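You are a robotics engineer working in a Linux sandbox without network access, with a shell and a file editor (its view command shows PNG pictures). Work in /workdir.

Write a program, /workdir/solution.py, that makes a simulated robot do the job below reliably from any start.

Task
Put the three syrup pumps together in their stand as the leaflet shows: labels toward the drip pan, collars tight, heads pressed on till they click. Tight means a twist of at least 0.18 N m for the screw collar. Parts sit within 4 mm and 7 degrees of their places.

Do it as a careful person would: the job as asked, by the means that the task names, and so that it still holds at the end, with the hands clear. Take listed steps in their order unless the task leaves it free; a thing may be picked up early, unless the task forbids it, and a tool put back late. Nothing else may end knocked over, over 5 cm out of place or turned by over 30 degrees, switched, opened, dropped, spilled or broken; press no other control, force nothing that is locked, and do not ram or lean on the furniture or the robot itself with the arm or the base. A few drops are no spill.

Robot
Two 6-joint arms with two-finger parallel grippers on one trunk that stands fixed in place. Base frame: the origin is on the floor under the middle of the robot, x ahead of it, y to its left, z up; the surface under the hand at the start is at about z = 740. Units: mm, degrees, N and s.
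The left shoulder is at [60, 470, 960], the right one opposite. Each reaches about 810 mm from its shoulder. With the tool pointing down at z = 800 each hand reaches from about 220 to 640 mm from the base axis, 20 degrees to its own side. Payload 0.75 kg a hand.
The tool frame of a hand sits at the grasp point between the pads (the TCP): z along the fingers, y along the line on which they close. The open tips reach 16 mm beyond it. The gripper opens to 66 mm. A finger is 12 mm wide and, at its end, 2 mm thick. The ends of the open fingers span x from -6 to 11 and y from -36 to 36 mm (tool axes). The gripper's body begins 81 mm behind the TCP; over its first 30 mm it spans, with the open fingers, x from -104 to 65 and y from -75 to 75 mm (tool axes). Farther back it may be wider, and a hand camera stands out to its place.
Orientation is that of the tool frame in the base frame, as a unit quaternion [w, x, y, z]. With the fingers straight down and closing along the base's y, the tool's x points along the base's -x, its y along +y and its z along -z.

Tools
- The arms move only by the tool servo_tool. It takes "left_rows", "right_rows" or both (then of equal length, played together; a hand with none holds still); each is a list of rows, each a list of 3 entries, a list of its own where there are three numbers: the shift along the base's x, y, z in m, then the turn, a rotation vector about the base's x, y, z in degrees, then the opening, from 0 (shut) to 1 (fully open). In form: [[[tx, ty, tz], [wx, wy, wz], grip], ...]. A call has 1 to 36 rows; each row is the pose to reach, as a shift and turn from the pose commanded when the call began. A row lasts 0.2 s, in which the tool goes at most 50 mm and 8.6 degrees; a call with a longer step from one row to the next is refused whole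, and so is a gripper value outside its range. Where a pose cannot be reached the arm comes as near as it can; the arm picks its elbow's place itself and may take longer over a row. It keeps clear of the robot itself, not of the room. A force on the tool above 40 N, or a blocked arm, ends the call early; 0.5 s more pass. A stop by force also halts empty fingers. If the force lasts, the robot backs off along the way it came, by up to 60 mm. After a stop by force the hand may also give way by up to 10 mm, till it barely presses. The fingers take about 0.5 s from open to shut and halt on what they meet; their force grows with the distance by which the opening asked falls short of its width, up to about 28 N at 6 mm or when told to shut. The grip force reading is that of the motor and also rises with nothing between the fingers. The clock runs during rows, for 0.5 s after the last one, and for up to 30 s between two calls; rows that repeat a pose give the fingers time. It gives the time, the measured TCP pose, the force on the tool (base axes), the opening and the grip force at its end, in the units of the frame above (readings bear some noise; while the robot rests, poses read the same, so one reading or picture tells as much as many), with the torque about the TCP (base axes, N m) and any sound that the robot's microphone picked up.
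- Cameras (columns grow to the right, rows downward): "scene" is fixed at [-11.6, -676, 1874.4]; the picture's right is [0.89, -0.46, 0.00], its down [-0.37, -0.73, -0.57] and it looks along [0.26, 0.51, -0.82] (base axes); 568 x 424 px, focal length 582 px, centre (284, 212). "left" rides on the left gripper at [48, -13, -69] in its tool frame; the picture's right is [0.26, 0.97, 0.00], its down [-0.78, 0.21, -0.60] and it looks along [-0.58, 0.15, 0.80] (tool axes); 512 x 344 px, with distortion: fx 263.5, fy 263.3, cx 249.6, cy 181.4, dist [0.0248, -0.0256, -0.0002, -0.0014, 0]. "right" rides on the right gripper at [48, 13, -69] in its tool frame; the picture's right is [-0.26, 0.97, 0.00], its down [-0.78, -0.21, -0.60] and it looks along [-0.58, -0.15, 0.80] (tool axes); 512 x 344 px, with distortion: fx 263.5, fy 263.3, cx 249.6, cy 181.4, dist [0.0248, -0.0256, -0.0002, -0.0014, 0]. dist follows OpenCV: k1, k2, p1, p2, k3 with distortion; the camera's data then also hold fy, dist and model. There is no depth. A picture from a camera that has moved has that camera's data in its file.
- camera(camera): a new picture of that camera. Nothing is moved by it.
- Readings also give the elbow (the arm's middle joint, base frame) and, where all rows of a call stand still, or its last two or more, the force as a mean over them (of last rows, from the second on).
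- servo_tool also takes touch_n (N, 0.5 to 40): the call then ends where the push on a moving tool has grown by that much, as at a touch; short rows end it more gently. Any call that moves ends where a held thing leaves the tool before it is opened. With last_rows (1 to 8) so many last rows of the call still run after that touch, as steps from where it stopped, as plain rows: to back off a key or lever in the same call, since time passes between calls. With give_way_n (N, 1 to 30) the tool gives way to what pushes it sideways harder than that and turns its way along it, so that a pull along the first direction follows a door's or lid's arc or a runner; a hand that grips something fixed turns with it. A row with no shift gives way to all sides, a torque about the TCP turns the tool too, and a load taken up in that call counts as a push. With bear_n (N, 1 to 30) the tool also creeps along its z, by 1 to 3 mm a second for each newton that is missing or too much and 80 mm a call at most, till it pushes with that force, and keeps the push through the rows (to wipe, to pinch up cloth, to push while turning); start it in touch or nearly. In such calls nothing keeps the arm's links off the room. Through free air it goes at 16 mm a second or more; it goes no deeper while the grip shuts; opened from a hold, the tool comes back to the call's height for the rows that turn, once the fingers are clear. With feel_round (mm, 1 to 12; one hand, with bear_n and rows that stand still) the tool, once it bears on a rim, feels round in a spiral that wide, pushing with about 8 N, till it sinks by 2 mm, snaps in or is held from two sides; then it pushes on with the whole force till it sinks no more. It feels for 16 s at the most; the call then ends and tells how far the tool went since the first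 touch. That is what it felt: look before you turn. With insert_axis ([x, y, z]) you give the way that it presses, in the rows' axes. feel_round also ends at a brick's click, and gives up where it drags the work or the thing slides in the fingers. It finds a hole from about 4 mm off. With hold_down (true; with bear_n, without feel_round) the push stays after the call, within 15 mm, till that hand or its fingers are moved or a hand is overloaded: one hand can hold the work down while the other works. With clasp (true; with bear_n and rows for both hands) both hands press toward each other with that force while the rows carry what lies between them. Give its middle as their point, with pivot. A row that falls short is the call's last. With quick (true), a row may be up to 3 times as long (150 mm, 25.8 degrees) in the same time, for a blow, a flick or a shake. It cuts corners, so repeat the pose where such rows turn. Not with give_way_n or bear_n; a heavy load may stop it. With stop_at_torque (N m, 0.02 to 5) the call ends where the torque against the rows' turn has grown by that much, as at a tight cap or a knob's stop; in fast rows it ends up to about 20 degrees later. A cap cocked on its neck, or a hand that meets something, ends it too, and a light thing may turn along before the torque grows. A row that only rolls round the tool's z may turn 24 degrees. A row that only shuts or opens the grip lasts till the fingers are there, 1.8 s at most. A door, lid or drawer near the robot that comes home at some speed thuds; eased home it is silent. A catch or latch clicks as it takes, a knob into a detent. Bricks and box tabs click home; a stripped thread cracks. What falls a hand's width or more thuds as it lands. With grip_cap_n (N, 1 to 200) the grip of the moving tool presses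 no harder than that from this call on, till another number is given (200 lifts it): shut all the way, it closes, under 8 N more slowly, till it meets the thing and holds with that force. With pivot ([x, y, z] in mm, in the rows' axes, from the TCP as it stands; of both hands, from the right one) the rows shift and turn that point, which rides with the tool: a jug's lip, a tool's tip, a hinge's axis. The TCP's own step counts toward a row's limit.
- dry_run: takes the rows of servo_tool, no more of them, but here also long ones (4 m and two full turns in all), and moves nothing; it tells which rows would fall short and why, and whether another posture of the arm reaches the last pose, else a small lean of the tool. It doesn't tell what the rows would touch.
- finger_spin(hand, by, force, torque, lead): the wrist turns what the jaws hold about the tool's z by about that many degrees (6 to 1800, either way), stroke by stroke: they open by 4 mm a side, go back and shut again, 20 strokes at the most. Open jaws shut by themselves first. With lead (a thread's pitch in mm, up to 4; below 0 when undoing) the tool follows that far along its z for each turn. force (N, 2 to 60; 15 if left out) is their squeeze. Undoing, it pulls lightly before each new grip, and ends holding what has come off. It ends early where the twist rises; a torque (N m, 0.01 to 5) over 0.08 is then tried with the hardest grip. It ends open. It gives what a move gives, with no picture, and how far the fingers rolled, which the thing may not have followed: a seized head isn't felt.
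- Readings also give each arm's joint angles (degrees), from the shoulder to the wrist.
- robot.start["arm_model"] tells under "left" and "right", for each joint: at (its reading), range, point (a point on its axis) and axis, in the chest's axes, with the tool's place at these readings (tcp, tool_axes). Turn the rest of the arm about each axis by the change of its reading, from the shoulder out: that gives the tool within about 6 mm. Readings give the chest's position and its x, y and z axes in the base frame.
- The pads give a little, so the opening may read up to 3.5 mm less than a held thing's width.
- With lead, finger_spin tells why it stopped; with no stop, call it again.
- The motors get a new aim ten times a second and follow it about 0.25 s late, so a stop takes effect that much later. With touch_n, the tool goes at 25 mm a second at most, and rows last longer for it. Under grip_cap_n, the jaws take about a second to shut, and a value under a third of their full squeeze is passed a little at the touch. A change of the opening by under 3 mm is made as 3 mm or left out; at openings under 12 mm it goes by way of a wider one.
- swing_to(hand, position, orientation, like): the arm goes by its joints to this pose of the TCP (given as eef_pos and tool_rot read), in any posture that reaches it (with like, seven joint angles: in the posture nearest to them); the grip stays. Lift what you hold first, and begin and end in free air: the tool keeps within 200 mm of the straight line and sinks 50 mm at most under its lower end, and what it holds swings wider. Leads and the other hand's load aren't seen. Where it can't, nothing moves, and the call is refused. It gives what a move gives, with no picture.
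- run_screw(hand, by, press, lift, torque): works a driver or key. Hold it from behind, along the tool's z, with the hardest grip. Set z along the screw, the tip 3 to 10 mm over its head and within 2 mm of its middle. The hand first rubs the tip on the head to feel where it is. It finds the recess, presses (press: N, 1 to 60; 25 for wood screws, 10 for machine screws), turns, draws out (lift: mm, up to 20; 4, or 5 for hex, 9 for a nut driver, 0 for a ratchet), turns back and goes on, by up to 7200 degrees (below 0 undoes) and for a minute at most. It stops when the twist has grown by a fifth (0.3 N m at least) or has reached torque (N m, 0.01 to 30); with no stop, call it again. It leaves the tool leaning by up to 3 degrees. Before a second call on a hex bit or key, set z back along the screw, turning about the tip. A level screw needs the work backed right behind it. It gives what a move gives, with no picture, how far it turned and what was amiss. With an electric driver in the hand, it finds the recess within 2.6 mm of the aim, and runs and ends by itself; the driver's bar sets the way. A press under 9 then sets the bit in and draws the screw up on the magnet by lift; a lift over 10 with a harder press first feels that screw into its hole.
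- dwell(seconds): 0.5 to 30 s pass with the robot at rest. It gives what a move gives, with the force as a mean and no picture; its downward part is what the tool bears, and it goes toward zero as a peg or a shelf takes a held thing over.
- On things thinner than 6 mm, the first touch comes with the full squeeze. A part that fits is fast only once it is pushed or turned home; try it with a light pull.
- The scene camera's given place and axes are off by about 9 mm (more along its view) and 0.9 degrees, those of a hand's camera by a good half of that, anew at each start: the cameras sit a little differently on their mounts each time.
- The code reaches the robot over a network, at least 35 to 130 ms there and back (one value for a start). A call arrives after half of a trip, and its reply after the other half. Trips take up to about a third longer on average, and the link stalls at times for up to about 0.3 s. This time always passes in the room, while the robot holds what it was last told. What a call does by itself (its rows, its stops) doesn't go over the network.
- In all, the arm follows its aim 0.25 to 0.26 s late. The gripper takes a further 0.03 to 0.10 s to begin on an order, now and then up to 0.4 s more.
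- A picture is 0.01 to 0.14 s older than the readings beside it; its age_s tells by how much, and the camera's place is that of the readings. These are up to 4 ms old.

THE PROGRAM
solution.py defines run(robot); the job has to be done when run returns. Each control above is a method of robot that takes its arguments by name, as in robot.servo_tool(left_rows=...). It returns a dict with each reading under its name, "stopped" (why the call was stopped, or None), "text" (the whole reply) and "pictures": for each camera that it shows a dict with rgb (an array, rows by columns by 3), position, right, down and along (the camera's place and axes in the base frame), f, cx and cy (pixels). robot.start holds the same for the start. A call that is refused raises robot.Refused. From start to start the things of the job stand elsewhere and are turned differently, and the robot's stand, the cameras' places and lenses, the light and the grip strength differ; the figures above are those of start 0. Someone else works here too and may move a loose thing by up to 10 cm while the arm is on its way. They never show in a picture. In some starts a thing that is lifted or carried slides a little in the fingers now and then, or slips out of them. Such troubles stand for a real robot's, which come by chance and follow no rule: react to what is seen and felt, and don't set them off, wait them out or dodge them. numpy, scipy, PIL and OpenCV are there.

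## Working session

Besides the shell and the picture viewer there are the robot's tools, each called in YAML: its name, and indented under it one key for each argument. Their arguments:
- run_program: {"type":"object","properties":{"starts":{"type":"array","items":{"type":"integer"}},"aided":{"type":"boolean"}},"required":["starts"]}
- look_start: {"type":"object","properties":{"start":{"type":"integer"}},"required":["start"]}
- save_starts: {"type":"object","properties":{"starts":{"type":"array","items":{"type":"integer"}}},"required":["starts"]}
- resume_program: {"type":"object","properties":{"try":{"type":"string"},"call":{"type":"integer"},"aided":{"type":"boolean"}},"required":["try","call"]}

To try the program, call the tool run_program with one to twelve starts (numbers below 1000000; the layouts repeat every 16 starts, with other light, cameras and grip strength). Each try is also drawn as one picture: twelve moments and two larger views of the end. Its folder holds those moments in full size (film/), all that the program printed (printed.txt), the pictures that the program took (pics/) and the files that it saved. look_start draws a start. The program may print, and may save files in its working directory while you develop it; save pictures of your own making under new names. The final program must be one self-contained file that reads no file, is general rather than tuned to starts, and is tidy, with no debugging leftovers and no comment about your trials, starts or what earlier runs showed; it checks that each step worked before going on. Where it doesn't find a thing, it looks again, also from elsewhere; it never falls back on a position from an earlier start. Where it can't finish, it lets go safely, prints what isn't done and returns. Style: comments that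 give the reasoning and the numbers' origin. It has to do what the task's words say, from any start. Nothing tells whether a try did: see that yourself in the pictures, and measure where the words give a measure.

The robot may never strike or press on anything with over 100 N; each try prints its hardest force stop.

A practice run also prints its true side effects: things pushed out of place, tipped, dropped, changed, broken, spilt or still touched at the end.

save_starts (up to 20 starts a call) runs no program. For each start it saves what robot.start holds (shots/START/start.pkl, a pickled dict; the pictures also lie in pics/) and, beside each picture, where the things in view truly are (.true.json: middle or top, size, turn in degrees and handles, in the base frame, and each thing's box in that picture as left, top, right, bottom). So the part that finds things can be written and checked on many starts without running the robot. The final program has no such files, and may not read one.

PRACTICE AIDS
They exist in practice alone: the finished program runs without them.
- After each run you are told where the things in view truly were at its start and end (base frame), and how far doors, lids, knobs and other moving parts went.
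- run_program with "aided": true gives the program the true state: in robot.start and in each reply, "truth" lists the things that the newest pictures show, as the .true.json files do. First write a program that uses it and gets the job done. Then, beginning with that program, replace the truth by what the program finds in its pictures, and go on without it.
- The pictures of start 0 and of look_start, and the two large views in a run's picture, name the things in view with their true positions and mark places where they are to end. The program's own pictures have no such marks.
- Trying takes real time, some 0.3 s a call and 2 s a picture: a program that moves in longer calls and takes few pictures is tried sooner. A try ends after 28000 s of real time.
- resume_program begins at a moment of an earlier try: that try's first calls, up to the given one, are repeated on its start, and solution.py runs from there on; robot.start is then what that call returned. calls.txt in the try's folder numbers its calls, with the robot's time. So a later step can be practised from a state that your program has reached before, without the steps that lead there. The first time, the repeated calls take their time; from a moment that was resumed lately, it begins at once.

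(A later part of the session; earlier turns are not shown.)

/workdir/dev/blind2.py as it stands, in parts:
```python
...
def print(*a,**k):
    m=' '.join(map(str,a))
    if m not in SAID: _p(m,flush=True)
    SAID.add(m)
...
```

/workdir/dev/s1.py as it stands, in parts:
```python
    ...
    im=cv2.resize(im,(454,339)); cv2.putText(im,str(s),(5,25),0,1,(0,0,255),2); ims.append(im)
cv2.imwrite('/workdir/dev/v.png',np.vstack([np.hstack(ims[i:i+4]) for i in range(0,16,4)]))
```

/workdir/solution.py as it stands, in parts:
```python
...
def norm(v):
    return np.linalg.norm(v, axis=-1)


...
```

run_program:
  starts: [68,69,70,71,72,73,74,75,76,77,80,81]
  aided: false

```text
start 68: the program ran to its end; ended at 1956 s after 909 calls; force stops 0; side effects: none; picture: runs/035_start68/film.png
truly, at the start (base frame, mm): pump stand middle [486.0, 82.0, 767.0], turned -73.0 degrees; honey bottle middle [421.0, 330.0, 795.0], turned -124.0 degrees; pump middle [611.0, -146.0, 812.0], turned -90.0 degrees; mustard bottle middle [434.0, 256.0, 795.0], turned -90.0 degrees; pump middle [611.0, -196.0, 812.0], turned -90.0 degrees; molasses bottle middle [382.0, 423.0, 795.0], turned 162.0 degrees; pump middle [611.0, -246.0, 812.0], turned -90.0 degrees; drip pan middle [525.0, 340.0, 760.0], turned -90.0 degrees; drip grate middle [642.0, 295.0, 764.0], turned 80.0 degrees; screw collar middle [494.0, -130.0, 759.0], turned -47.0 degrees; pump head middle [404.0, -112.0, 761.0], turned 50.0 degrees; screw collar middle [524.0, -256.0, 759.0], turned -178.0 degrees; pump head middle [421.0, -194.0, 761.0], turned -90.0 degrees; screw collar middle [494.0, -313.0, 759.0], turned 33.0 degrees; pump head middle [489.0, -373.0, 751.0], turned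 -78.0 degrees; pump drainer middle [611.0, -196.0, 792.0], turned -90.0 degrees
truly, at the end (base frame, mm): pump stand middle [428.0, 50.0, 767.0], turned 88.0 degrees; honey bottle middle [397.0, -27.0, 803.0], turned 88.0 degrees; pump middle [402.0, 129.0, 826.0], turned -57.0 degrees; mustard bottle middle [398.0, 51.0, 803.0], turned 88.0 degrees; pump middle [397.0, -26.0, 826.0], turned -16.0 degrees; molasses bottle middle [401.0, 128.0, 803.0], turned 88.0 degrees; pump middle [397.0, 51.0, 826.0], turned -58.0 degrees; drip pan middle [465.0, 48.0, 768.0], turned -92.0 degrees; drip grate middle [466.0, 49.0, 776.0], turned -92.0 degrees; screw collar middle [398.0, 51.0, 844.0], turned 47.0 degrees; pump head middle [422.0, 129.0, 880.0], turned 90.0 degrees; screw collar middle [401.0, 128.0, 844.0], turned -69.0 degrees; pump head middle [417.0, 51.0, 880.0], turned 88.0 degrees; screw collar middle [397.0, -27.0, 844.0], turned 103.0 degrees; pump head middle [417.0, -27.0, 880.0], turned 88.0 degrees
trying again: the fingers did not close on the pump
trying again: the collar does not go in
the molasses collar is tight at 0.34 N m
the mustard collar is tight at 0.27 N m
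the honey collar is tight at 0.40 N m
the molasses head has clicked on
the mustard head has clicked on
the honey head has clicked on
done

start 69: the program ran to its end; ended at 1809 s after 898 calls; force stops 0; side effects: none; picture: runs/035_start69/film.png
truly, at the start (base frame, mm): pump stand middle [512.0, 21.0, 767.0], turned -44.0 degrees; honey bottle middle [357.0, 282.0, 795.0], turned -94.0 degrees; pump middle [570.0, -195.0, 812.0], turned -90.0 degrees; mustard bottle middle [390.0, 205.0, 795.0], turned -90.0 degrees; pump middle [570.0, -245.0, 812.0], turned -90.0 degrees; molasses bottle middle [358.0, 365.0, 795.0], turned 107.0 degrees; pump middle [570.0, -295.0, 812.0], turned -90.0 degrees; drip pan middle [510.0, 265.0, 760.0], turned 86.0 degrees; drip grate middle [605.0, 326.0, 764.0], turned -74.0 degrees; screw collar middle [475.0, -170.0, 759.0], turned -90.0 degrees; pump head middle [391.0, -148.0, 761.0], turned 102.0 degrees; screw collar middle [494.0, -270.0, 759.0], turned 2.0 degrees; pump head middle [403.0, -240.0, 761.0], turned 126.0 degrees; screw collar middle [519.0, -364.0, 759.0], turned 78.0 degrees; pump head middle [328.0, -345.0, 761.0], turned -66.0 degrees; maple work board middle [480.0, 20.0, 745.0], turned -90.0 degrees
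truly, at the end (base frame, mm): pump stand middle [377.0, 17.0, 767.0], turned 88.0 degrees; honey bottle middle [344.0, -59.0, 803.0], turned 87.0 degrees; pump middle [350.0, 97.0, 826.0], turned -93.0 degrees; mustard bottle middle [348.0, 19.0, 803.0], turned 88.0 degrees; pump middle [347.0, 19.0, 826.0], turned -65.0 degrees; molasses bottle middle [351.0, 97.0, 803.0], turned 88.0 degrees; pump middle [344.0, -58.0, 826.0], turned -68.0 degrees; drip pan middle [414.0, 16.0, 768.0], turned 88.0 degrees; drip grate middle [413.0, 15.0, 776.0], turned -92.0 degrees; screw collar middle [348.0, 19.0, 844.0], turned -66.0 degrees; pump head middle [370.0, 96.0, 880.0], turned 89.0 degrees; screw collar middle [351.0, 97.0, 844.0], turned 92.0 degrees; pump head middle [367.0, 18.0, 881.0], turned 87.0 degrees; screw collar middle [344.0, -59.0, 844.0], turned 100.0 degrees; pump head middle [364.0, -59.0, 880.0], turned 88.0 degrees; pump drainer middle [570.0, -244.0, 792.0], turned -90.0 degrees
trying again: the fingers did not close on the collar
the molasses collar is tight at 0.40 N m
the mustard collar is tight at 0.30 N m
the honey collar is tight at 0.29 N m
the molasses head has clicked on
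the mustard head has clicked on
the honey head has clicked on
done

start 70: the program ran to its end; ended at 1870 s after 852 calls; force stops 0; side effects: none; picture: runs/035_start70/film.png
truly, at the start (base frame, mm): pump stand middle [380.0, 70.0, 767.0], turned -90.0 degrees; honey bottle middle [340.0, 452.0, 795.0], turned -11.0 degrees; pump middle [520.0, -145.0, 812.0], turned -90.0 degrees; mustard bottle middle [302.0, 335.0, 795.0], turned -13.0 degrees; pump middle [520.0, -195.0, 812.0], turned -90.0 degrees; molasses bottle middle [575.0, 383.0, 795.0], turned 83.0 degrees; pump middle [520.0, -245.0, 812.0], turned -90.0 degrees; drip pan middle [423.0, 397.0, 760.0], turned 98.0 degrees; drip grate middle [515.0, 340.0, 764.0], turned -90.0 degrees; screw collar middle [436.0, -161.0, 759.0], turned -109.0 degrees; pump head middle [501.0, -47.0, 761.0], turned 144.0 degrees; screw collar middle [415.0, -241.0, 759.0], turned 93.0 degrees; pump head middle [350.0, -110.0, 761.0], turned 99.0 degrees; screw collar middle [436.0, -301.0, 759.0], turned -72.0 degrees; pump head middle [301.0, -280.0, 761.0], turned 111.0 degrees; pump drainer middle [520.0, -195.0, 792.0], turned -90.0 degrees
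truly, at the end (base frame, mm): pump stand middle [336.0, 43.0, 767.0], turned -90.0 degrees; honey bottle middle [367.0, 120.0, 803.0], turned -91.0 degrees; pump middle [367.0, 120.0, 826.0], turned -117.0 degrees; mustard bottle middle [367.0, 43.0, 803.0], turned -90.0 degrees; pump middle [368.0, 43.0, 826.0], turned -56.0 degrees; molasses bottle middle [367.0, -35.0, 803.0], turned -90.0 degrees; pump middle [367.0, -35.0, 826.0], turned -58.0 degrees; drip pan middle [301.0, 43.0, 768.0], turned 90.0 degrees; drip grate middle [301.0, 43.0, 776.0], turned -90.0 degrees; screw collar middle [367.0, 120.0, 844.0], turned 21.0 degrees; pump head middle [348.0, 120.0, 880.0], turned -90.0 degrees; screw collar middle [367.0, -35.0, 844.0], turned 86.0 degrees; pump head middle [347.0, -35.0, 881.0], turned -89.0 degrees; screw collar middle [367.0, 43.0, 844.0], turned -102.0 degrees; pump head middle [348.0, 43.0, 881.0], turned -90.0 degrees; napkin middle [636.0, -498.0, 759.0], its own corners [[619.0, -576.0, 741.0], [557.0, -478.0, 741.0], [728.0, -401.0, 741.0], [760.0, -579.0, 741.0]], 32% lying open
trying again: the honey does not go in
the honey collar is tight at 0.30 N m
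trying again: the collar is not where it was
the mustard collar is tight at 0.29 N m
the molasses collar is tight at 0.26 N m
the honey head has clicked on
trying again: the fingers did not close on the head
the mustard head has clicked on
the molasses head has clicked on
done

start 71: the program ran to its end; ended at 1471 s after 709 calls; force stops 0; side effects: none; picture: runs/035_start71/film.png
truly, at the start (base frame, mm): pump stand middle [433.0, -8.0, 767.0], turned 135.0 degrees; honey bottle middle [297.0, 410.0, 795.0], turned -89.0 degrees; pump middle [528.0, -196.0, 812.0], turned -89.0 degrees; mustard bottle middle [338.0, 277.0, 795.0], turned -150.0 degrees; pump middle [529.0, -246.0, 812.0], turned -89.0 degrees; molasses bottle middle [366.0, 365.0, 795.0], turned 101.0 degrees; pump middle [529.0, -296.0, 812.0], turned -89.0 degrees; drip pan middle [433.0, 288.0, 760.0], turned -89.0 degrees; drip grate middle [560.0, 297.0, 764.0], turned -96.0 degrees; screw collar middle [413.0, -185.0, 759.0], turned -155.0 degrees; pump head middle [338.0, -173.0, 761.0], turned -89.0 degrees; screw collar middle [379.0, -272.0, 759.0], turned -90.0 degrees; pump head middle [328.0, -226.0, 761.0], turned 93.0 degrees; screw collar middle [434.0, -350.0, 759.0], turned -134.0 degrees; pump head middle [508.0, -381.0, 761.0], turned -58.0 degrees; pump drainer middle [529.0, -246.0, 792.0], turned -89.0 degrees
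truly, at the end (base frame, mm): pump stand middle [374.0, 19.0, 767.0], turned 105.0 degrees; honey bottle middle [366.0, -64.0, 803.0], turned 105.0 degrees; pump middle [324.0, 86.0, 826.0], turned -43.0 degrees; mustard bottle middle [345.0, 12.0, 803.0], turned 105.0 degrees; pump middle [345.0, 12.0, 826.0], turned -46.0 degrees; molasses bottle middle [324.0, 86.0, 803.0], turned 105.0 degrees; pump middle [366.0, -64.0, 826.0], turned -44.0 degrees; drip pan middle [409.0, 28.0, 768.0], turned -75.0 degrees; drip grate middle [410.0, 27.0, 776.0], turned -75.0 degrees; screw collar middle [324.0, 86.0, 844.0], turned -83.0 degrees; pump head middle [343.0, 91.0, 880.0], turned 105.0 degrees; screw collar middle [345.0, 12.0, 844.0], turned -7.0 degrees; pump head middle [364.0, 17.0, 880.0], turned 106.0 degrees; screw collar middle [366.0, -64.0, 844.0], turned -104.0 degrees; pump head middle [386.0, -58.0, 880.0], turned 106.0 degrees; pump drainer middle [527.0, -246.0, 792.0], turned -89.0 degrees
trying again: stopped in row 5 (left hand): the held thing left the tool; the commanded pose is now the measured one
the molasses collar is tight at 0.29 N m
the mustard collar is tight at 0.38 N m
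the honey collar is tight at 0.37 N m
the molasses head has clicked on
the mustard head has clicked on
the honey head has clicked on
done

start 72: the program ran to its end; ended at 1978 s after 903 calls; force stops 0; side effects: none; picture: runs/035_start72/film.png
truly, at the start (base frame, mm): pump stand middle [413.0, 15.0, 767.0], turned -20.0 degrees; honey bottle middle [360.0, 319.0, 795.0], turned 92.0 degrees; pump middle [520.0, -195.0, 812.0], turned -90.0 degrees; mustard bottle middle [359.0, 208.0, 795.0], turned -18.0 degrees; pump middle [520.0, -245.0, 812.0], turned -90.0 degrees; molasses bottle middle [283.0, 222.0, 795.0], turned -101.0 degrees; pump middle [520.0, -295.0, 812.0], turned -90.0 degrees; drip pan middle [430.0, 290.0, 760.0], turned -90.0 degrees; drip grate middle [557.0, 341.0, 764.0], turned -27.0 degrees; screw collar middle [422.0, -186.0, 759.0], turned 127.0 degrees; pump head middle [308.0, -145.0, 761.0], turned 175.0 degrees; screw collar middle [425.0, -245.0, 759.0], turned -90.0 degrees; pump head middle [362.0, -183.0, 761.0], turned -2.0 degrees; screw collar middle [440.0, -341.0, 759.0], turned 43.0 degrees; pump head middle [369.0, -391.0, 752.0], turned 155.0 degrees; maple work board middle [430.0, 20.0, 745.0], turned -90.0 degrees
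truly, at the end (base frame, mm): pump stand middle [361.0, 34.0, 767.0], turned 9.0 degrees; honey bottle middle [279.0, 52.0, 803.0], turned 9.0 degrees; mustard bottle middle [356.0, 63.0, 803.0], turned 9.0 degrees; pump middle [356.0, 63.0, 826.0], turned -75.0 degrees; molasses bottle middle [433.0, 75.0, 803.0], turned 9.0 degrees; pump middle [279.0, 52.0, 826.0], turned -54.0 degrees; drip pan middle [367.0, -2.0, 768.0], turned -171.0 degrees; drip grate middle [368.0, -3.0, 776.0], turned 9.0 degrees; screw collar middle [356.0, 63.0, 844.0], turned -175.0 degrees; pump head middle [436.0, 56.0, 880.0], turned 9.0 degrees; screw collar middle [433.0, 75.0, 844.0], turned 19.0 degrees; pump head middle [360.0, 44.0, 880.0], turned 10.0 degrees; screw collar middle [279.0, 52.0, 844.0], turned 40.0 degrees; pump head middle [282.0, 32.0, 880.0], turned 11.0 degrees; pump drainer middle [519.0, -247.0, 792.0], turned -90.0 degrees; napkin middle [636.0, -548.0, 759.0], its own corners [[619.0, -626.0, 741.0], [558.0, -528.0, 741.0], [728.0, -451.0, 741.0], [760.0, -629.0, 741.0]], 32% lying open
trying again: stopped in row 11 (left hand): the held thing left the tool; the commanded pose is now the measured one
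trying again: the pan is out of reach
trying again: the pan seems out of reach
trying again: the pan seems out of reach
trying again: the pan is out of reach
trying again: the pan seems out of reach
trying again: the pan seems out of reach
trying again: the pan is out of reach
trying again: the pan seems out of reach
trying again: the collar is not where it was
the molasses collar is tight at 0.28 N m
the mustard collar is tight at 0.26 N m
the honey collar is tight at 0.30 N m
the molasses head has clicked on
the mustard head has clicked on
the honey head has clicked on
done

start 73: the program ran to its end; ended at 1619 s after 758 calls; force stops 0; side effects: none; picture: runs/035_start73/film.png
truly, at the start (base frame, mm): pump stand middle [518.0, -31.0, 767.0], turned -166.0 degrees; honey bottle middle [390.0, 290.0, 795.0], turned -90.0 degrees; pump middle [570.0, -195.0, 812.0], turned -90.0 degrees; mustard bottle middle [358.0, 212.0, 795.0], turned -24.0 degrees; pump middle [570.0, -245.0, 812.0], turned -90.0 degrees; molasses bottle middle [337.0, 369.0, 795.0], turned -67.0 degrees; pump middle [570.0, -295.0, 812.0], turned -90.0 degrees; drip pan middle [480.0, 290.0, 760.0], turned -90.0 degrees; drip grate middle [596.0, 266.0, 764.0], turned 104.0 degrees; screw collar middle [457.0, -310.0, 759.0], turned 155.0 degrees; pump head middle [379.0, -187.0, 761.0], turned -113.0 degrees; screw collar middle [447.0, -190.0, 759.0], turned -93.0 degrees; pump head middle [324.0, -15.0, 761.0], turned -114.0 degrees; screw collar middle [420.0, -248.0, 759.0], turned -77.0 degrees; pump head middle [383.0, -389.0, 761.0], turned 24.0 degrees; maple work board middle [480.0, 20.0, 745.0], turned -90.0 degrees
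truly, at the end (base frame, mm): pump stand middle [403.0, 30.0, 767.0], turned 107.0 degrees; honey bottle middle [397.0, -53.0, 803.0], turned 107.0 degrees; mustard bottle middle [375.0, 21.0, 803.0], turned 107.0 degrees; pump middle [376.0, 21.0, 826.0], turned -39.0 degrees; molasses bottle middle [352.0, 96.0, 803.0], turned 107.0 degrees; pump middle [397.0, -52.0, 826.0], turned -73.0 degrees; drip pan middle [438.0, 40.0, 768.0], turned -73.0 degrees; drip grate middle [437.0, 40.0, 776.0], turned 107.0 degrees; screw collar middle [397.0, -53.0, 844.0], turned -174.0 degrees; pump head middle [371.0, 101.0, 880.0], turned 107.0 degrees; screw collar middle [352.0, 96.0, 844.0], turned -172.0 degrees; pump head middle [395.0, 27.0, 881.0], turned 107.0 degrees; screw collar middle [375.0, 21.0, 844.0], turned -1.0 degrees; pump head middle [416.0, -47.0, 880.0], turned 106.0 degrees; pump drainer middle [568.0, -245.0, 792.0], turned -90.0 degrees
the molasses collar is tight at 0.27 N m
the mustard collar is tight at 0.34 N m
the honey collar is tight at 0.28 N m
the molasses head has clicked on
the mustard head has clicked on
the honey head has clicked on
done

start 74: the program ran to its end; ended at 1707 s after 776 calls; force stops 0; side effects: none; picture: runs/035_start74/film.png
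truly, at the start (base frame, mm): pump stand middle [513.0, 74.0, 767.0], turned -161.0 degrees; honey bottle middle [390.0, 340.0, 795.0], turned -90.0 degrees; pump middle [570.0, -145.0, 812.0], turned -90.0 degrees; mustard bottle middle [390.0, 255.0, 795.0], turned -90.0 degrees; pump middle [570.0, -195.0, 812.0], turned -90.0 degrees; molasses bottle middle [383.0, 438.0, 795.0], turned -47.0 degrees; pump middle [570.0, -245.0, 812.0], turned -90.0 degrees; drip pan middle [500.0, 433.0, 760.0], turned -79.0 degrees; drip grate middle [612.0, 335.0, 764.0], turned -84.0 degrees; screw collar middle [475.0, -120.0, 759.0], turned -90.0 degrees; pump head middle [352.0, -122.0, 761.0], turned 17.0 degrees; screw collar middle [469.0, -183.0, 759.0], turned -156.0 degrees; pump head middle [380.0, -195.0, 761.0], turned -90.0 degrees; screw collar middle [446.0, -263.0, 759.0], turned 147.0 degrees; pump head middle [498.0, -343.0, 761.0], turned 6.0 degrees; maple work board middle [480.0, 70.0, 745.0], turned -90.0 degrees
truly, at the end (base frame, mm): pump stand middle [402.0, 33.0, 767.0], turned 125.0 degrees; honey bottle middle [423.0, -48.0, 803.0], turned 125.0 degrees; pump middle [334.0, 79.0, 826.0], turned -25.0 degrees; mustard bottle middle [378.0, 16.0, 803.0], turned 126.0 degrees; pump middle [379.0, 17.0, 826.0], turned -50.0 degrees; molasses bottle middle [333.0, 79.0, 803.0], turned 125.0 degrees; pump middle [423.0, -48.0, 826.0], turned -51.0 degrees; drip pan middle [433.0, 54.0, 768.0], turned -54.0 degrees; drip grate middle [434.0, 53.0, 776.0], turned -54.0 degrees; screw collar middle [333.0, 79.0, 844.0], turned -76.0 degrees; pump head middle [350.0, 90.0, 880.0], turned 125.0 degrees; screw collar middle [378.0, 16.0, 844.0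], turned -158.0 degrees; pump head middle [395.0, 28.0, 880.0], turned 126.0 degrees; screw collar middle [423.0, -48.0, 844.0], turned 134.0 degrees; pump head middle [439.0, -37.0, 881.0], turned 125.0 degrees; pump drainer middle [568.0, -195.0, 792.0], turned -90.0 degrees
trying again: the molasses does not go in
the molasses collar is tight at 0.27 N m
the mustard collar is tight at 0.25 N m
the honey collar is tight at 0.34 N m
the molasses head has clicked on
the mustard head has clicked on
the honey head has clicked on
done

start 75: the program ran to its end; ended at 1772 s after 852 calls; force stops 0; side effects: none; picture: runs/035_start75/film.png
truly, at the start (base frame, mm): pump stand middle [495.0, 58.0, 767.0], turned -75.0 degrees; honey bottle middle [439.0, 335.0, 795.0], turned -91.0 degrees; pump middle [611.0, -153.0, 812.0], turned -91.0 degrees; mustard bottle middle [424.0, 242.0, 795.0], turned -163.0 degrees; pump middle [610.0, -203.0, 812.0], turned -91.0 degrees; molasses bottle middle [381.0, 430.0, 795.0], turned -46.0 degrees; pump middle [609.0, -253.0, 812.0], turned -91.0 degrees; drip pan middle [529.0, 334.0, 760.0], turned -91.0 degrees; drip grate middle [623.0, 304.0, 764.0], turned -73.0 degrees; screw collar middle [516.0, -126.0, 759.0], turned -91.0 degrees; pump head middle [426.0, -140.0, 761.0], turned 117.0 degrees; screw collar middle [515.0, -201.0, 759.0], turned -91.0 degrees; pump head middle [420.0, -200.0, 761.0], turned -91.0 degrees; screw collar middle [538.0, -300.0, 759.0], turned -123.0 degrees; pump head middle [366.0, -306.0, 761.0], turned -84.0 degrees; pump drainer middle [610.0, -203.0, 792.0], turned -91.0 degrees
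truly, at the end (base frame, mm): pump stand middle [423.0, 42.0, 767.0], turned 86.0 degrees; honey bottle middle [388.0, -33.0, 803.0], turned 85.0 degrees; mustard bottle middle [394.0, 44.0, 803.0], turned 86.0 degrees; molasses bottle middle [399.0, 122.0, 803.0], turned 86.0 degrees; pump middle [388.0, -33.0, 826.0], turned -59.0 degrees; drip pan middle [459.0, 39.0, 768.0], turned -95.0 degrees; drip grate middle [460.0, 38.0, 776.0], turned -94.0 degrees; screw collar middle [399.0, 122.0, 844.0], turned -14.0 degrees; pump head middle [418.0, 122.0, 880.0], turned 89.0 degrees; screw collar middle [394.0, 44.0, 844.0], turned -36.0 degrees; pump head middle [413.0, 43.0, 881.0], turned 85.0 degrees; screw collar middle [388.0, -33.0, 844.0], turned -108.0 degrees; pump head middle [408.0, -34.0, 881.0], turned 87.0 degrees; pump drainer middle [608.0, -204.0, 792.0], turned -91.0 degrees
trying again: stopped in row 5 (left hand): the held thing left the tool; the commanded pose is now the measured one
the molasses collar is tight at 0.29 N m
the mustard collar is tight at 0.28 N m
the honey collar is tight at 0.27 N m
the molasses head has clicked on
the mustard head has clicked on
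the honey head has clicked on
done

start 76: the program ran to its end; ended at 1564 s after 760 calls; force stops 0; side effects: none; picture: runs/035_start76/film.png
truly, at the start (base frame, mm): pump stand middle [380.0, 70.0, 767.0], turned -90.0 degrees; honey bottle middle [541.0, 244.0, 795.0], turned -164.0 degrees; pump middle [520.0, -145.0, 812.0], turned -90.0 degrees; mustard bottle middle [315.0, 294.0, 795.0], turned 91.0 degrees; pump middle [520.0, -195.0, 812.0], turned -90.0 degrees; molasses bottle middle [316.0, 441.0, 795.0], turned -30.0 degrees; pump middle [520.0, -245.0, 812.0], turned -90.0 degrees; drip pan middle [430.0, 340.0, 760.0], turned -90.0 degrees; drip grate middle [505.0, 446.0, 764.0], turned 91.0 degrees; screw collar middle [425.0, -120.0, 759.0], turned -90.0 degrees; pump head middle [526.0, -40.0, 761.0], turned -132.0 degrees; screw collar middle [558.0, -314.0, 759.0], turned -9.0 degrees; pump head middle [334.0, -104.0, 761.0], turned 139.0 degrees; screw collar middle [440.0, -289.0, 759.0], turned 162.0 degrees; pump head middle [362.0, -326.0, 761.0], turned -92.0 degrees; maple work board middle [430.0, 70.0, 745.0], turned -90.0 degrees
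truly, at the end (base frame, mm): pump stand middle [339.0, 56.0, 767.0], turned -132.0 degrees; honey bottle middle [414.0, 93.0, 803.0], turned -132.0 degrees; mustard bottle middle [362.0, 36.0, 803.0], turned -133.0 degrees; pump middle [363.0, 36.0, 826.0], turned -71.0 degrees; molasses bottle middle [309.0, -22.0, 803.0], turned -133.0 degrees; pump middle [310.0, -22.0, 826.0], turned -46.0 degrees; drip pan middle [313.0, 80.0, 768.0], turned -133.0 degrees; drip grate middle [313.0, 81.0, 776.0], turned 47.0 degrees; screw collar middle [414.0, 93.0, 844.0], turned 12.0 degrees; pump head middle [399.0, 105.0, 881.0], turned -132.0 degrees; screw collar middle [309.0, -22.0, 844.0], turned -50.0 degrees; pump head middle [348.0, 49.0, 881.0], turned -132.0 degrees; screw collar middle [362.0, 36.0, 844.0], turned -110.0 degrees; pump head middle [295.0, -9.0, 880.0], turned -132.0 degrees; napkin middle [636.0, -498.0, 759.0], its own corners [[619.0, -576.0, 741.0], [557.0, -478.0, 741.0], [727.0, -401.0, 741.0], [760.0, -579.0, 741.0]], 32% lying open; pump drainer middle [518.0, -195.0, 792.0], turned -90.0 degrees
the honey collar is tight at 0.27 N m
the mustard collar is tight at 0.29 N m
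the molasses collar is tight at 0.27 N m
the honey head has clicked on
the mustard head has clicked on
the molasses head has clicked on
done

start 77: the program ran to its end; ended at 1611 s after 735 calls; force stops 0; side effects: none; picture: runs/035_start77/film.png
truly, at the start (base frame, mm): pump stand middle [475.0, 235.0, 767.0], turned 177.0 degrees; honey bottle middle [470.0, 532.0, 795.0], turned 111.0 degrees; pump middle [570.0, -45.0, 812.0], turned -90.0 degrees; mustard bottle middle [354.0, 366.0, 795.0], turned 1.0 degrees; pump middle [570.0, -95.0, 812.0], turned -90.0 degrees; molasses bottle middle [379.0, 563.0, 795.0], turned -113.0 degrees; pump middle [570.0, -145.0, 812.0], turned -90.0 degrees; drip pan middle [516.0, 357.0, 760.0], turned 5.0 degrees; drip grate middle [618.0, 483.0, 764.0], turned -173.0 degrees; screw collar middle [475.0, -20.0, 759.0], turned -90.0 degrees; pump head middle [364.0, -17.0, 761.0], turned 175.0 degrees; screw collar middle [481.0, -108.0, 759.0], turned 119.0 degrees; pump head middle [586.0, 72.0, 761.0], turned -179.0 degrees; screw collar middle [475.0, -170.0, 759.0], turned -90.0 degrees; pump head middle [527.0, -260.0, 751.0], turned -62.0 degrees; pump drainer middle [570.0, -95.0, 792.0], turned -90.0 degrees
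truly, at the end (base frame, mm): pump stand middle [407.0, 152.0, 767.0], turned 177.0 degrees; honey bottle middle [483.0, 118.0, 803.0], turned 177.0 degrees; pump middle [327.0, 125.0, 826.0], turned -60.0 degrees; mustard bottle middle [405.0, 122.0, 803.0], turned 177.0 degrees; molasses bottle middle [327.0, 126.0, 803.0], turned 177.0 degrees; drip pan middle [409.0, 188.0, 768.0], turned -3.0 degrees; drip grate middle [408.0, 188.0, 776.0], turned 178.0 degrees; screw collar middle [327.0, 126.0, 844.0], turned -91.0 degrees; pump head middle [328.0, 145.0, 880.0], turned 176.0 degrees; screw collar middle [405.0, 122.0, 844.0], turned -164.0 degrees; pump head middle [407.0, 143.0, 880.0], turned 176.0 degrees; screw collar middle [483.0, 118.0, 844.0], turned 5.0 degrees; pump head middle [485.0, 138.0, 880.0], turned 176.0 degrees; maple work board middle [480.0, 170.0, 745.0], turned -90.0 degrees
trying again: the fingers did not close on the pump
the molasses collar is tight at 0.35 N m
the mustard collar is tight at 0.33 N m
the honey collar is tight at 0.33 N m
the molasses head has clicked on
the mustard head has clicked on
the honey head has clicked on
done

start 80: the program ran to its end; ended at 1656 s after 766 calls; force stops 0; side effects: none; picture: runs/035_start80/film.png
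truly, at the start (base frame, mm): pump stand middle [418.0, 73.0, 767.0], turned 177.0 degrees; honey bottle middle [303.0, 328.0, 795.0], turned 117.0 degrees; pump middle [520.0, -146.0, 812.0], turned -90.0 degrees; mustard bottle middle [324.0, 237.0, 795.0], turned -4.0 degrees; pump middle [520.0, -196.0, 812.0], turned -90.0 degrees; molasses bottle middle [347.0, 461.0, 795.0], turned -112.0 degrees; pump middle [520.0, -246.0, 812.0], turned -90.0 degrees; drip pan middle [427.0, 339.0, 760.0], turned -90.0 degrees; drip grate middle [561.0, 383.0, 764.0], turned -132.0 degrees; screw collar middle [449.0, -142.0, 759.0], turned -172.0 degrees; pump head middle [361.0, -35.0, 761.0], turned -84.0 degrees; screw collar middle [509.0, -312.0, 759.0], turned -90.0 degrees; pump head middle [524.0, -58.0, 761.0], turned 49.0 degrees; screw collar middle [393.0, -231.0, 759.0], turned 144.0 degrees; pump head middle [298.0, -360.0, 752.0], turned 2.0 degrees; maple work board middle [429.0, 69.0, 745.0], turned -90.0 degrees
truly, at the end (base frame, mm): pump stand middle [365.0, 105.0, 767.0], turned 177.0 degrees; honey bottle middle [442.0, 72.0, 803.0], turned 178.0 degrees; pump middle [285.0, 78.0, 826.0], turned -66.0 degrees; mustard bottle middle [364.0, 75.0, 803.0], turned 177.0 degrees; molasses bottle middle [285.0, 78.0, 803.0], turned 177.0 degrees; drip pan middle [367.0, 141.0, 768.0], turned -3.0 degrees; drip grate middle [367.0, 141.0, 776.0], turned 177.0 degrees; screw collar middle [285.0, 78.0, 844.0], turned -113.0 degrees; pump head middle [286.0, 97.0, 881.0], turned 177.0 degrees; screw collar middle [442.0, 72.0, 844.0], turned 180.0 degrees; pump head middle [365.0, 94.0, 880.0], turned 177.0 degrees; screw collar middle [364.0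, 75.0, 844.0], turned 92.0 degrees; pump head middle [444.0, 93.0, 880.0], turned 176.0 degrees; napkin middle [636.0, -498.0, 759.0], its own corners [[619.0, -576.0, 741.0], [557.0, -478.0, 741.0], [727.0, -401.0, 741.0], [760.0, -579.0, 741.0]], 32% lying open; pump drainer middle [516.0, -194.0, 792.0], turned -90.0 degrees
trying again: the molasses does not go in
the molasses collar is tight at 0.38 N m
the mustard collar is tight at 0.32 N m
the honey collar is tight at 0.31 N m
the molasses head has clicked on
the mustard head has clicked on
the honey head has clicked on
done

start 81: the program ran to its end; ended at 1579 s after 744 calls; force stops 0; side effects: none; picture: runs/035_start81/film.png
truly, at the start (base frame, mm): pump stand middle [462.0, 74.0, 767.0], turned -179.0 degrees; honey bottle middle [300.0, 285.0, 795.0], turned -124.0 degrees; pump middle [520.0, -195.0, 812.0], turned -90.0 degrees; mustard bottle middle [340.0, 205.0, 795.0], turned -90.0 degrees; pump middle [520.0, -245.0, 812.0], turned -90.0 degrees; molasses bottle middle [319.0, 372.0, 795.0], turned 57.0 degrees; pump middle [520.0, -295.0, 812.0], turned -90.0 degrees; drip pan middle [418.0, 318.0, 760.0], turned -100.0 degrees; drip grate middle [515.0, 290.0, 764.0], turned -90.0 degrees; screw collar middle [425.0, -170.0, 759.0], turned -90.0 degrees; pump head middle [507.0, -87.0, 761.0], turned -131.0 degrees; screw collar middle [425.0, -245.0, 759.0], turned -90.0 degrees; pump head middle [414.0, -77.0, 761.0], turned 124.0 degrees; screw collar middle [418.0, -340.0, 759.0], turned -12.0 degrees; pump head middle [505.0, -383.0, 752.0], turned -119.0 degrees; pump drainer middle [520.0, -245.0, 792.0], turned -90.0 degrees
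truly, at the end (base frame, mm): pump stand middle [353.0, 64.0, 767.0], turned -163.0 degrees; honey bottle middle [437.0, 59.0, 803.0], turned -163.0 degrees; mustard bottle middle [362.0, 36.0, 803.0], turned -164.0 degrees; pump middle [361.0, 35.0, 826.0], turned -44.0 degrees; molasses bottle middle [287.0, 14.0, 803.0], turned -164.0 degrees; pump middle [286.0, 14.0, 826.0], turned -46.0 degrees; drip pan middle [342.0, 99.0, 768.0], turned 17.0 degrees; drip grate middle [343.0, 98.0, 776.0], turned -163.0 degrees; screw collar middle [437.0, 59.0, 844.0], turned -40.0 degrees; pump head middle [355.0, 54.0, 880.0], turned -163.0 degrees; screw collar middle [362.0, 36.0, 844.0], turned -44.0 degrees; pump head middle [432.0, 77.0, 880.0], turned -165.0 degrees; screw collar middle [287.0, 14.0, 844.0], turned 28.0 degrees; pump head middle [280.0, 32.0, 881.0], turned -162.0 degrees; pump drainer middle [518.0, -245.0, 792.0], turned -90.0 degrees; napkin middle [636.0, -548.0, 759.0], its own corners [[619.0, -626.0, 741.0], [557.0, -528.0, 741.0], [727.0, -451.0, 741.0], [760.0, -629.0, 741.0]], 32% lying open
trying again: the pan is not where it was
the honey collar is tight at 0.27 N m
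the mustard collar is tight at 0.26 N m
the molasses collar is tight at 0.27 N m
the honey head has clicked on
the mustard head has clicked on
the molasses head has clicked on
done
```

```bash
cd /workdir; cp -r dev/src dev/src_035; cp solution.py dev/solution_035.py; ls runs/035_start72 runs/035_start72/film; ls runs/035_start72/pics | head -4; ls runs/035_start72/pics | wc -l
cat > dev/chk.py <<'E'
# chk.py FILE: lines "start | stand x y yaw | honey | mustard | molasses | pan | grate | head;head;head | collar z..."
import sys, numpy as np
def w(a,p=360): return (a+p/2)%p-p/2
for line in open(sys.argv[1]):
    if not line.strip(): continue
    f=[[np.array(g.split(),float) for g in p.split(';')] for p in line.split('|')]
    n=int(f[0][0][0]); sx,sy,sa=f[1][0]; c,s=np.cos(np.radians(sa)),np.sin(np.radians(sa))
    loc=lambda v:np.array([c*(v[0]-sx)+s*(v[1]-sy),-s*(v[0]-sx)+c*(v[1]-sy)])
    b=[(np.linalg.norm(loc(f[2+i][0])-[x,30]),abs(w(f[2+i][0][2]-sa))) for i,x in enumerate((-78,0,78))]
    pg=[(np.linalg.norm(loc(f[k][0])-[0,-36]),abs(w(f[k][0][2]-sa,180))) for k in (5,6)]
    h=[(min(np.linalg.norm(loc(v)-[x,10.3]) for x in(-78,0,78)),abs(w(v[2]-sa))) for v in f[7]]
    print(n,'bottles %.1f mm %d deg'%tuple(np.max(b,0)),'| pan %.1f mm %d deg'%pg[0],'| grate %.1f mm %d deg'%pg[1],'| heads %.1f mm %d deg'%tuple(np.max(h,0)))
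E
cat > dev/end035.txt <<'E'
68|428 50 88|397 -27 88|398 51 88|401 128 88|465 48 -92|466 49 -92|422 129 90;417 51 88;417 -27 88
69|377 17 88|344 -59 87|348 19 88|351 97 88|414 16 88|413 15 -92|370 96 89;367 18 87;364 -59 88
70|336 43 -90|367 120 -91|367 43 -90|367 -35 -90|301 43 90|301 43 -90|348 120 -90;347 -35 -89;348 43 -90
71|374 19 105|366 -64 105|345 12 105|324 86 105|409 28 -75|410 27 -75|343 91 105;364 17 106;386 -58 106
72|361 34 9|279 52 9|356 63 9|433 75 9|367 -2 -171|368 -3 9|436 56 9;360 44 10;282 32 11
73|403 30 107|397 -53 107|375 21 107|352 96 107|438 40 -73|437 40 107|371 101 107;395 27 107;416 -47 106
74|402 33 125|423 -48 125|378 16 126|333 79 125|433 54 -54|434 53 -54|350 90 125;395 28 126;439 -37 125
75|423 42 86|388 -33 85|394 44 86|399 122 86|459 39 -95|460 38 -94|418 122 89;413 43 85;408 -34 87
76|339 56 -132|414 93 -132|362 36 -133|309 -22 -133|313 80 -133|313 81 47|399 105 -132;348 49 -132;295 -9 -132
77|407 152 177|483 118 177|405 122 177|327 126 177|409 188 -3|408 188 178|328 145 176;407 143 176;485 138 176
80|365 105 177|442 72 178|364 75 177|285 78 177|367 141 -3|367 141 177|286 97 177;365 94 177;444 93 176
81|353 64 -163|437 59 -163|362 36 -164|287 14 -164|342 99 17|343 98 -163|355 54 -163;432 77 -165;280 32 -162
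E
python dev/chk.py dev/end035.txt
```

```text
runs/035_start72:
calls.txt
film
film.png
pics
printed.txt
solution.py

runs/035_start72/film:
00_0s.png
01_57s.png
02_106s.png
03_210s.png
04_298s.png
05_472s.png
06_655s.png
07_957s.png
08_1117s.png
09_1383s.png
10_1626s.png
11_1978s.png
000_left.json
000_left.png
000_right.json
000_right.png
400
68 bottles 1.7 mm 0 deg | pan 1.3 mm 0 deg | grate 2.0 mm 0 deg | heads 2.1 mm 2 deg
69 bottles 1.6 mm 1 deg | pan 1.1 mm 0 deg | grate 0.7 mm 0 deg | heads 1.6 mm 1 deg
70 bottles 1.4 mm 1 deg | pan 1.0 mm 0 deg | grate 1.0 mm 0 deg | heads 2.0 mm 1 deg
71 bottles 1.0 mm 0 deg | pan 0.4 mm 0 deg | grate 1.8 mm 0 deg | heads 2.0 mm 1 deg
72 bottles 0.9 mm 0 deg | pan 0.6 mm 0 deg | grate 2.0 mm 0 deg | heads 0.6 mm 2 deg
73 bottles 0.7 mm 0 deg | pan 0.8 mm 0 deg | grate 0.7 mm 0 deg | heads 1.8 mm 1 deg
74 bottles 0.8 mm 1 deg | pan 1.6 mm 1 deg | grate 2.6 mm 1 deg | heads 1.7 mm 1 deg
75 bottles 0.9 mm 1 deg | pan 0.5 mm 1 deg | grate 1.8 mm 0 deg | heads 1.5 mm 3 deg
76 bottles 1.0 mm 1 deg | pan 0.8 mm 1 deg | grate 1.2 mm 1 deg | heads 2.1 mm 0 deg
77 bottles 0.6 mm 0 deg | pan 0.1 mm 0 deg | grate 0.9 mm 1 deg | heads 1.4 mm 1 deg
80 bottles 1.2 mm 1 deg | pan 0.1 mm 0 deg | grate 0.1 mm 0 deg | heads 2.9 mm 1 deg
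81 bottles 1.5 mm 1 deg | pan 0.7 mm 0 deg | grate 0.7 mm 0 deg | heads 1.6 mm 2 deg
```

View /workdir/runs/035_start72/film.png

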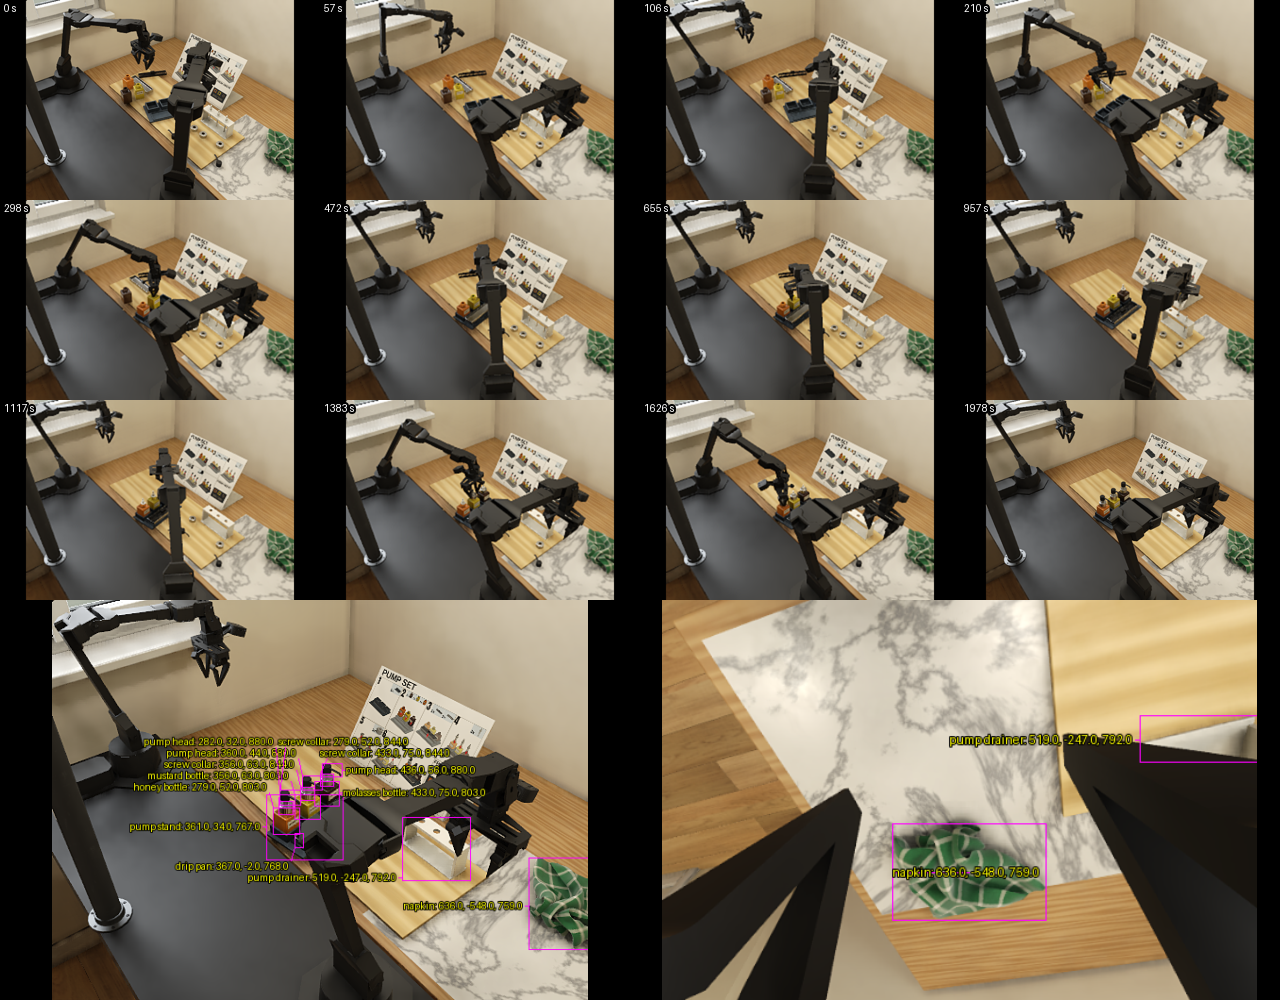

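```bash
cd /workdir/runs/035_start72; ls pics | grep png | sed -n '1,5p;60,125p' | tr '\n' ' '; echo; grep camera calls.txt | sed -n '55,125p' | awk '{printf "%s@%s ", $1,$2}'; cat pics/000_left.json | head -c 600
```

```text
000_left.png 000_right.png 000_scene.png 004_left.png 008_left.png 226_left.png 229_left.png 233_right.png 235_right.png 241_right.png 244_left.png 247_left.png 249_left.png 251_left.png 254_left.png 256_left.png 261_right.png 266_right.png 268_right.png 274_right.png 277_left.png 282_left.png 286_right.png 288_right.png 291_left.png 293_left.png 295_left.png 300_right.png 302_right.png 308_right.png 311_left.png 316_left.png 319_right.png 325_right.png 328_left.png 330_left.png 333_left.png 335_left.png 338_left.png 341_left.png 344_left.png 349_left.png 353_right.png 355_right.png 357_right.png 363_right.png 365_right.png 377_right.png 380_right.png 384_left.png 386_left.png 394_left.png 396_left.png 398_left.png 407_left.png 409_left.png 412_right.png 414_right.png 420_right.png 422_right.png 424_right.png 435_right.png 438_left.png 441_right.png 443_right.png 454_right.png 456_right.png 458_right.png 472_right.png 474_right.png 476_right.png 
187@420.2 190@431.3 192@437.4 194@440.2 198@456.2 200@462.4 205@481.1 208@493.1 210@496.8 212@502.9 214@506.5 217@516.5 219@520.7 223@534.9 228@548.1 230@552.9 235@560.2 238@572.6 243@580.9 246@593.2 248@598.0 251@608.9 253@615.0 255@617.9 259@633.9 261@639.4 266@655.1 269@667.6 274@674.7 277@687.1 282@695.8 285@708.3 287@711.5 290@720.1 292@723.0 294@727.7 297@736.1 300@743.6 305@758.0 308@770.5 310@775.8 312@778.1 318@785.2 320@787.0 332@807.1 334@812.7 338@825.2 340@827.5 348@838.5 350@845.2 352@846.9 360@859.3 362@864.8 365@877.9 367@880.1 373@889.9 375@894.4 377@896.1 387@916.2 390@927.7 393@938.8 395@940.9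 405@957.4 407@962.2 409@964.0 423@991.4 425@996.8 427@1004.0 429@1006.1 435@1015.5 437@1021.0 {"position": [287.1, 101.2, 1098.8], "right": [-0.2532, 0.9672, 0.0198], "down": [0.7843, 0.1932, 0.5896], "along": [0.5664, 0.1648, -0.8075], "f": 263.5, "cx": 249.6, "cy": 181.4, "fy": 263.3, "dist": [0.0248, -0.0256, -0.0002, -0.0014, 0], "model": "radial", "age_s": 0.036}
```

```bash
cd /workdir/runs/035_start72; cat > /workdir/dev/pm.py <<'E'
# pm.py RUN from to [step] [scale]: montage of the run's own pictures
import sys,glob,cv2,numpy as np,os
r,a,b=sys.argv[1],int(sys.argv[2]),int(sys.argv[3]); st=int(sys.argv[4]) if len(sys.argv)>4 else 1; sc=float(sys.argv[5]) if len(sys.argv)>5 else .62
F=[f for f in sorted(glob.glob('/workdir/runs/%s/pics/*.png'%r),key=lambda f:int(os.path.basename(f).split('_')[0])) if a<=int(os.path.basename(f).split('_')[0])<=b and 'scene' not in f][::st]
I=[]
for f in F:
    im=cv2.resize(cv2.imread(f),None,fx=sc,fy=sc,interpolation=cv2.INTER_AREA); cv2.putText(im,os.path.basename(f)[:-4],(4,14),0,.45,(0,255,255),1); I.append(im)
n=max(1,int(1600/I[0].shape[1])); I+=[I[0]*0]*(-len(I)%n)
cv2.imwrite('/workdir/dev/v.png',np.vstack([np.hstack(I[i:i+n]) for i in range(0,len(I),n)]))
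E
python /workdir/dev/pm.py 035_start72 218 345 2
```

```text
(no output)
```

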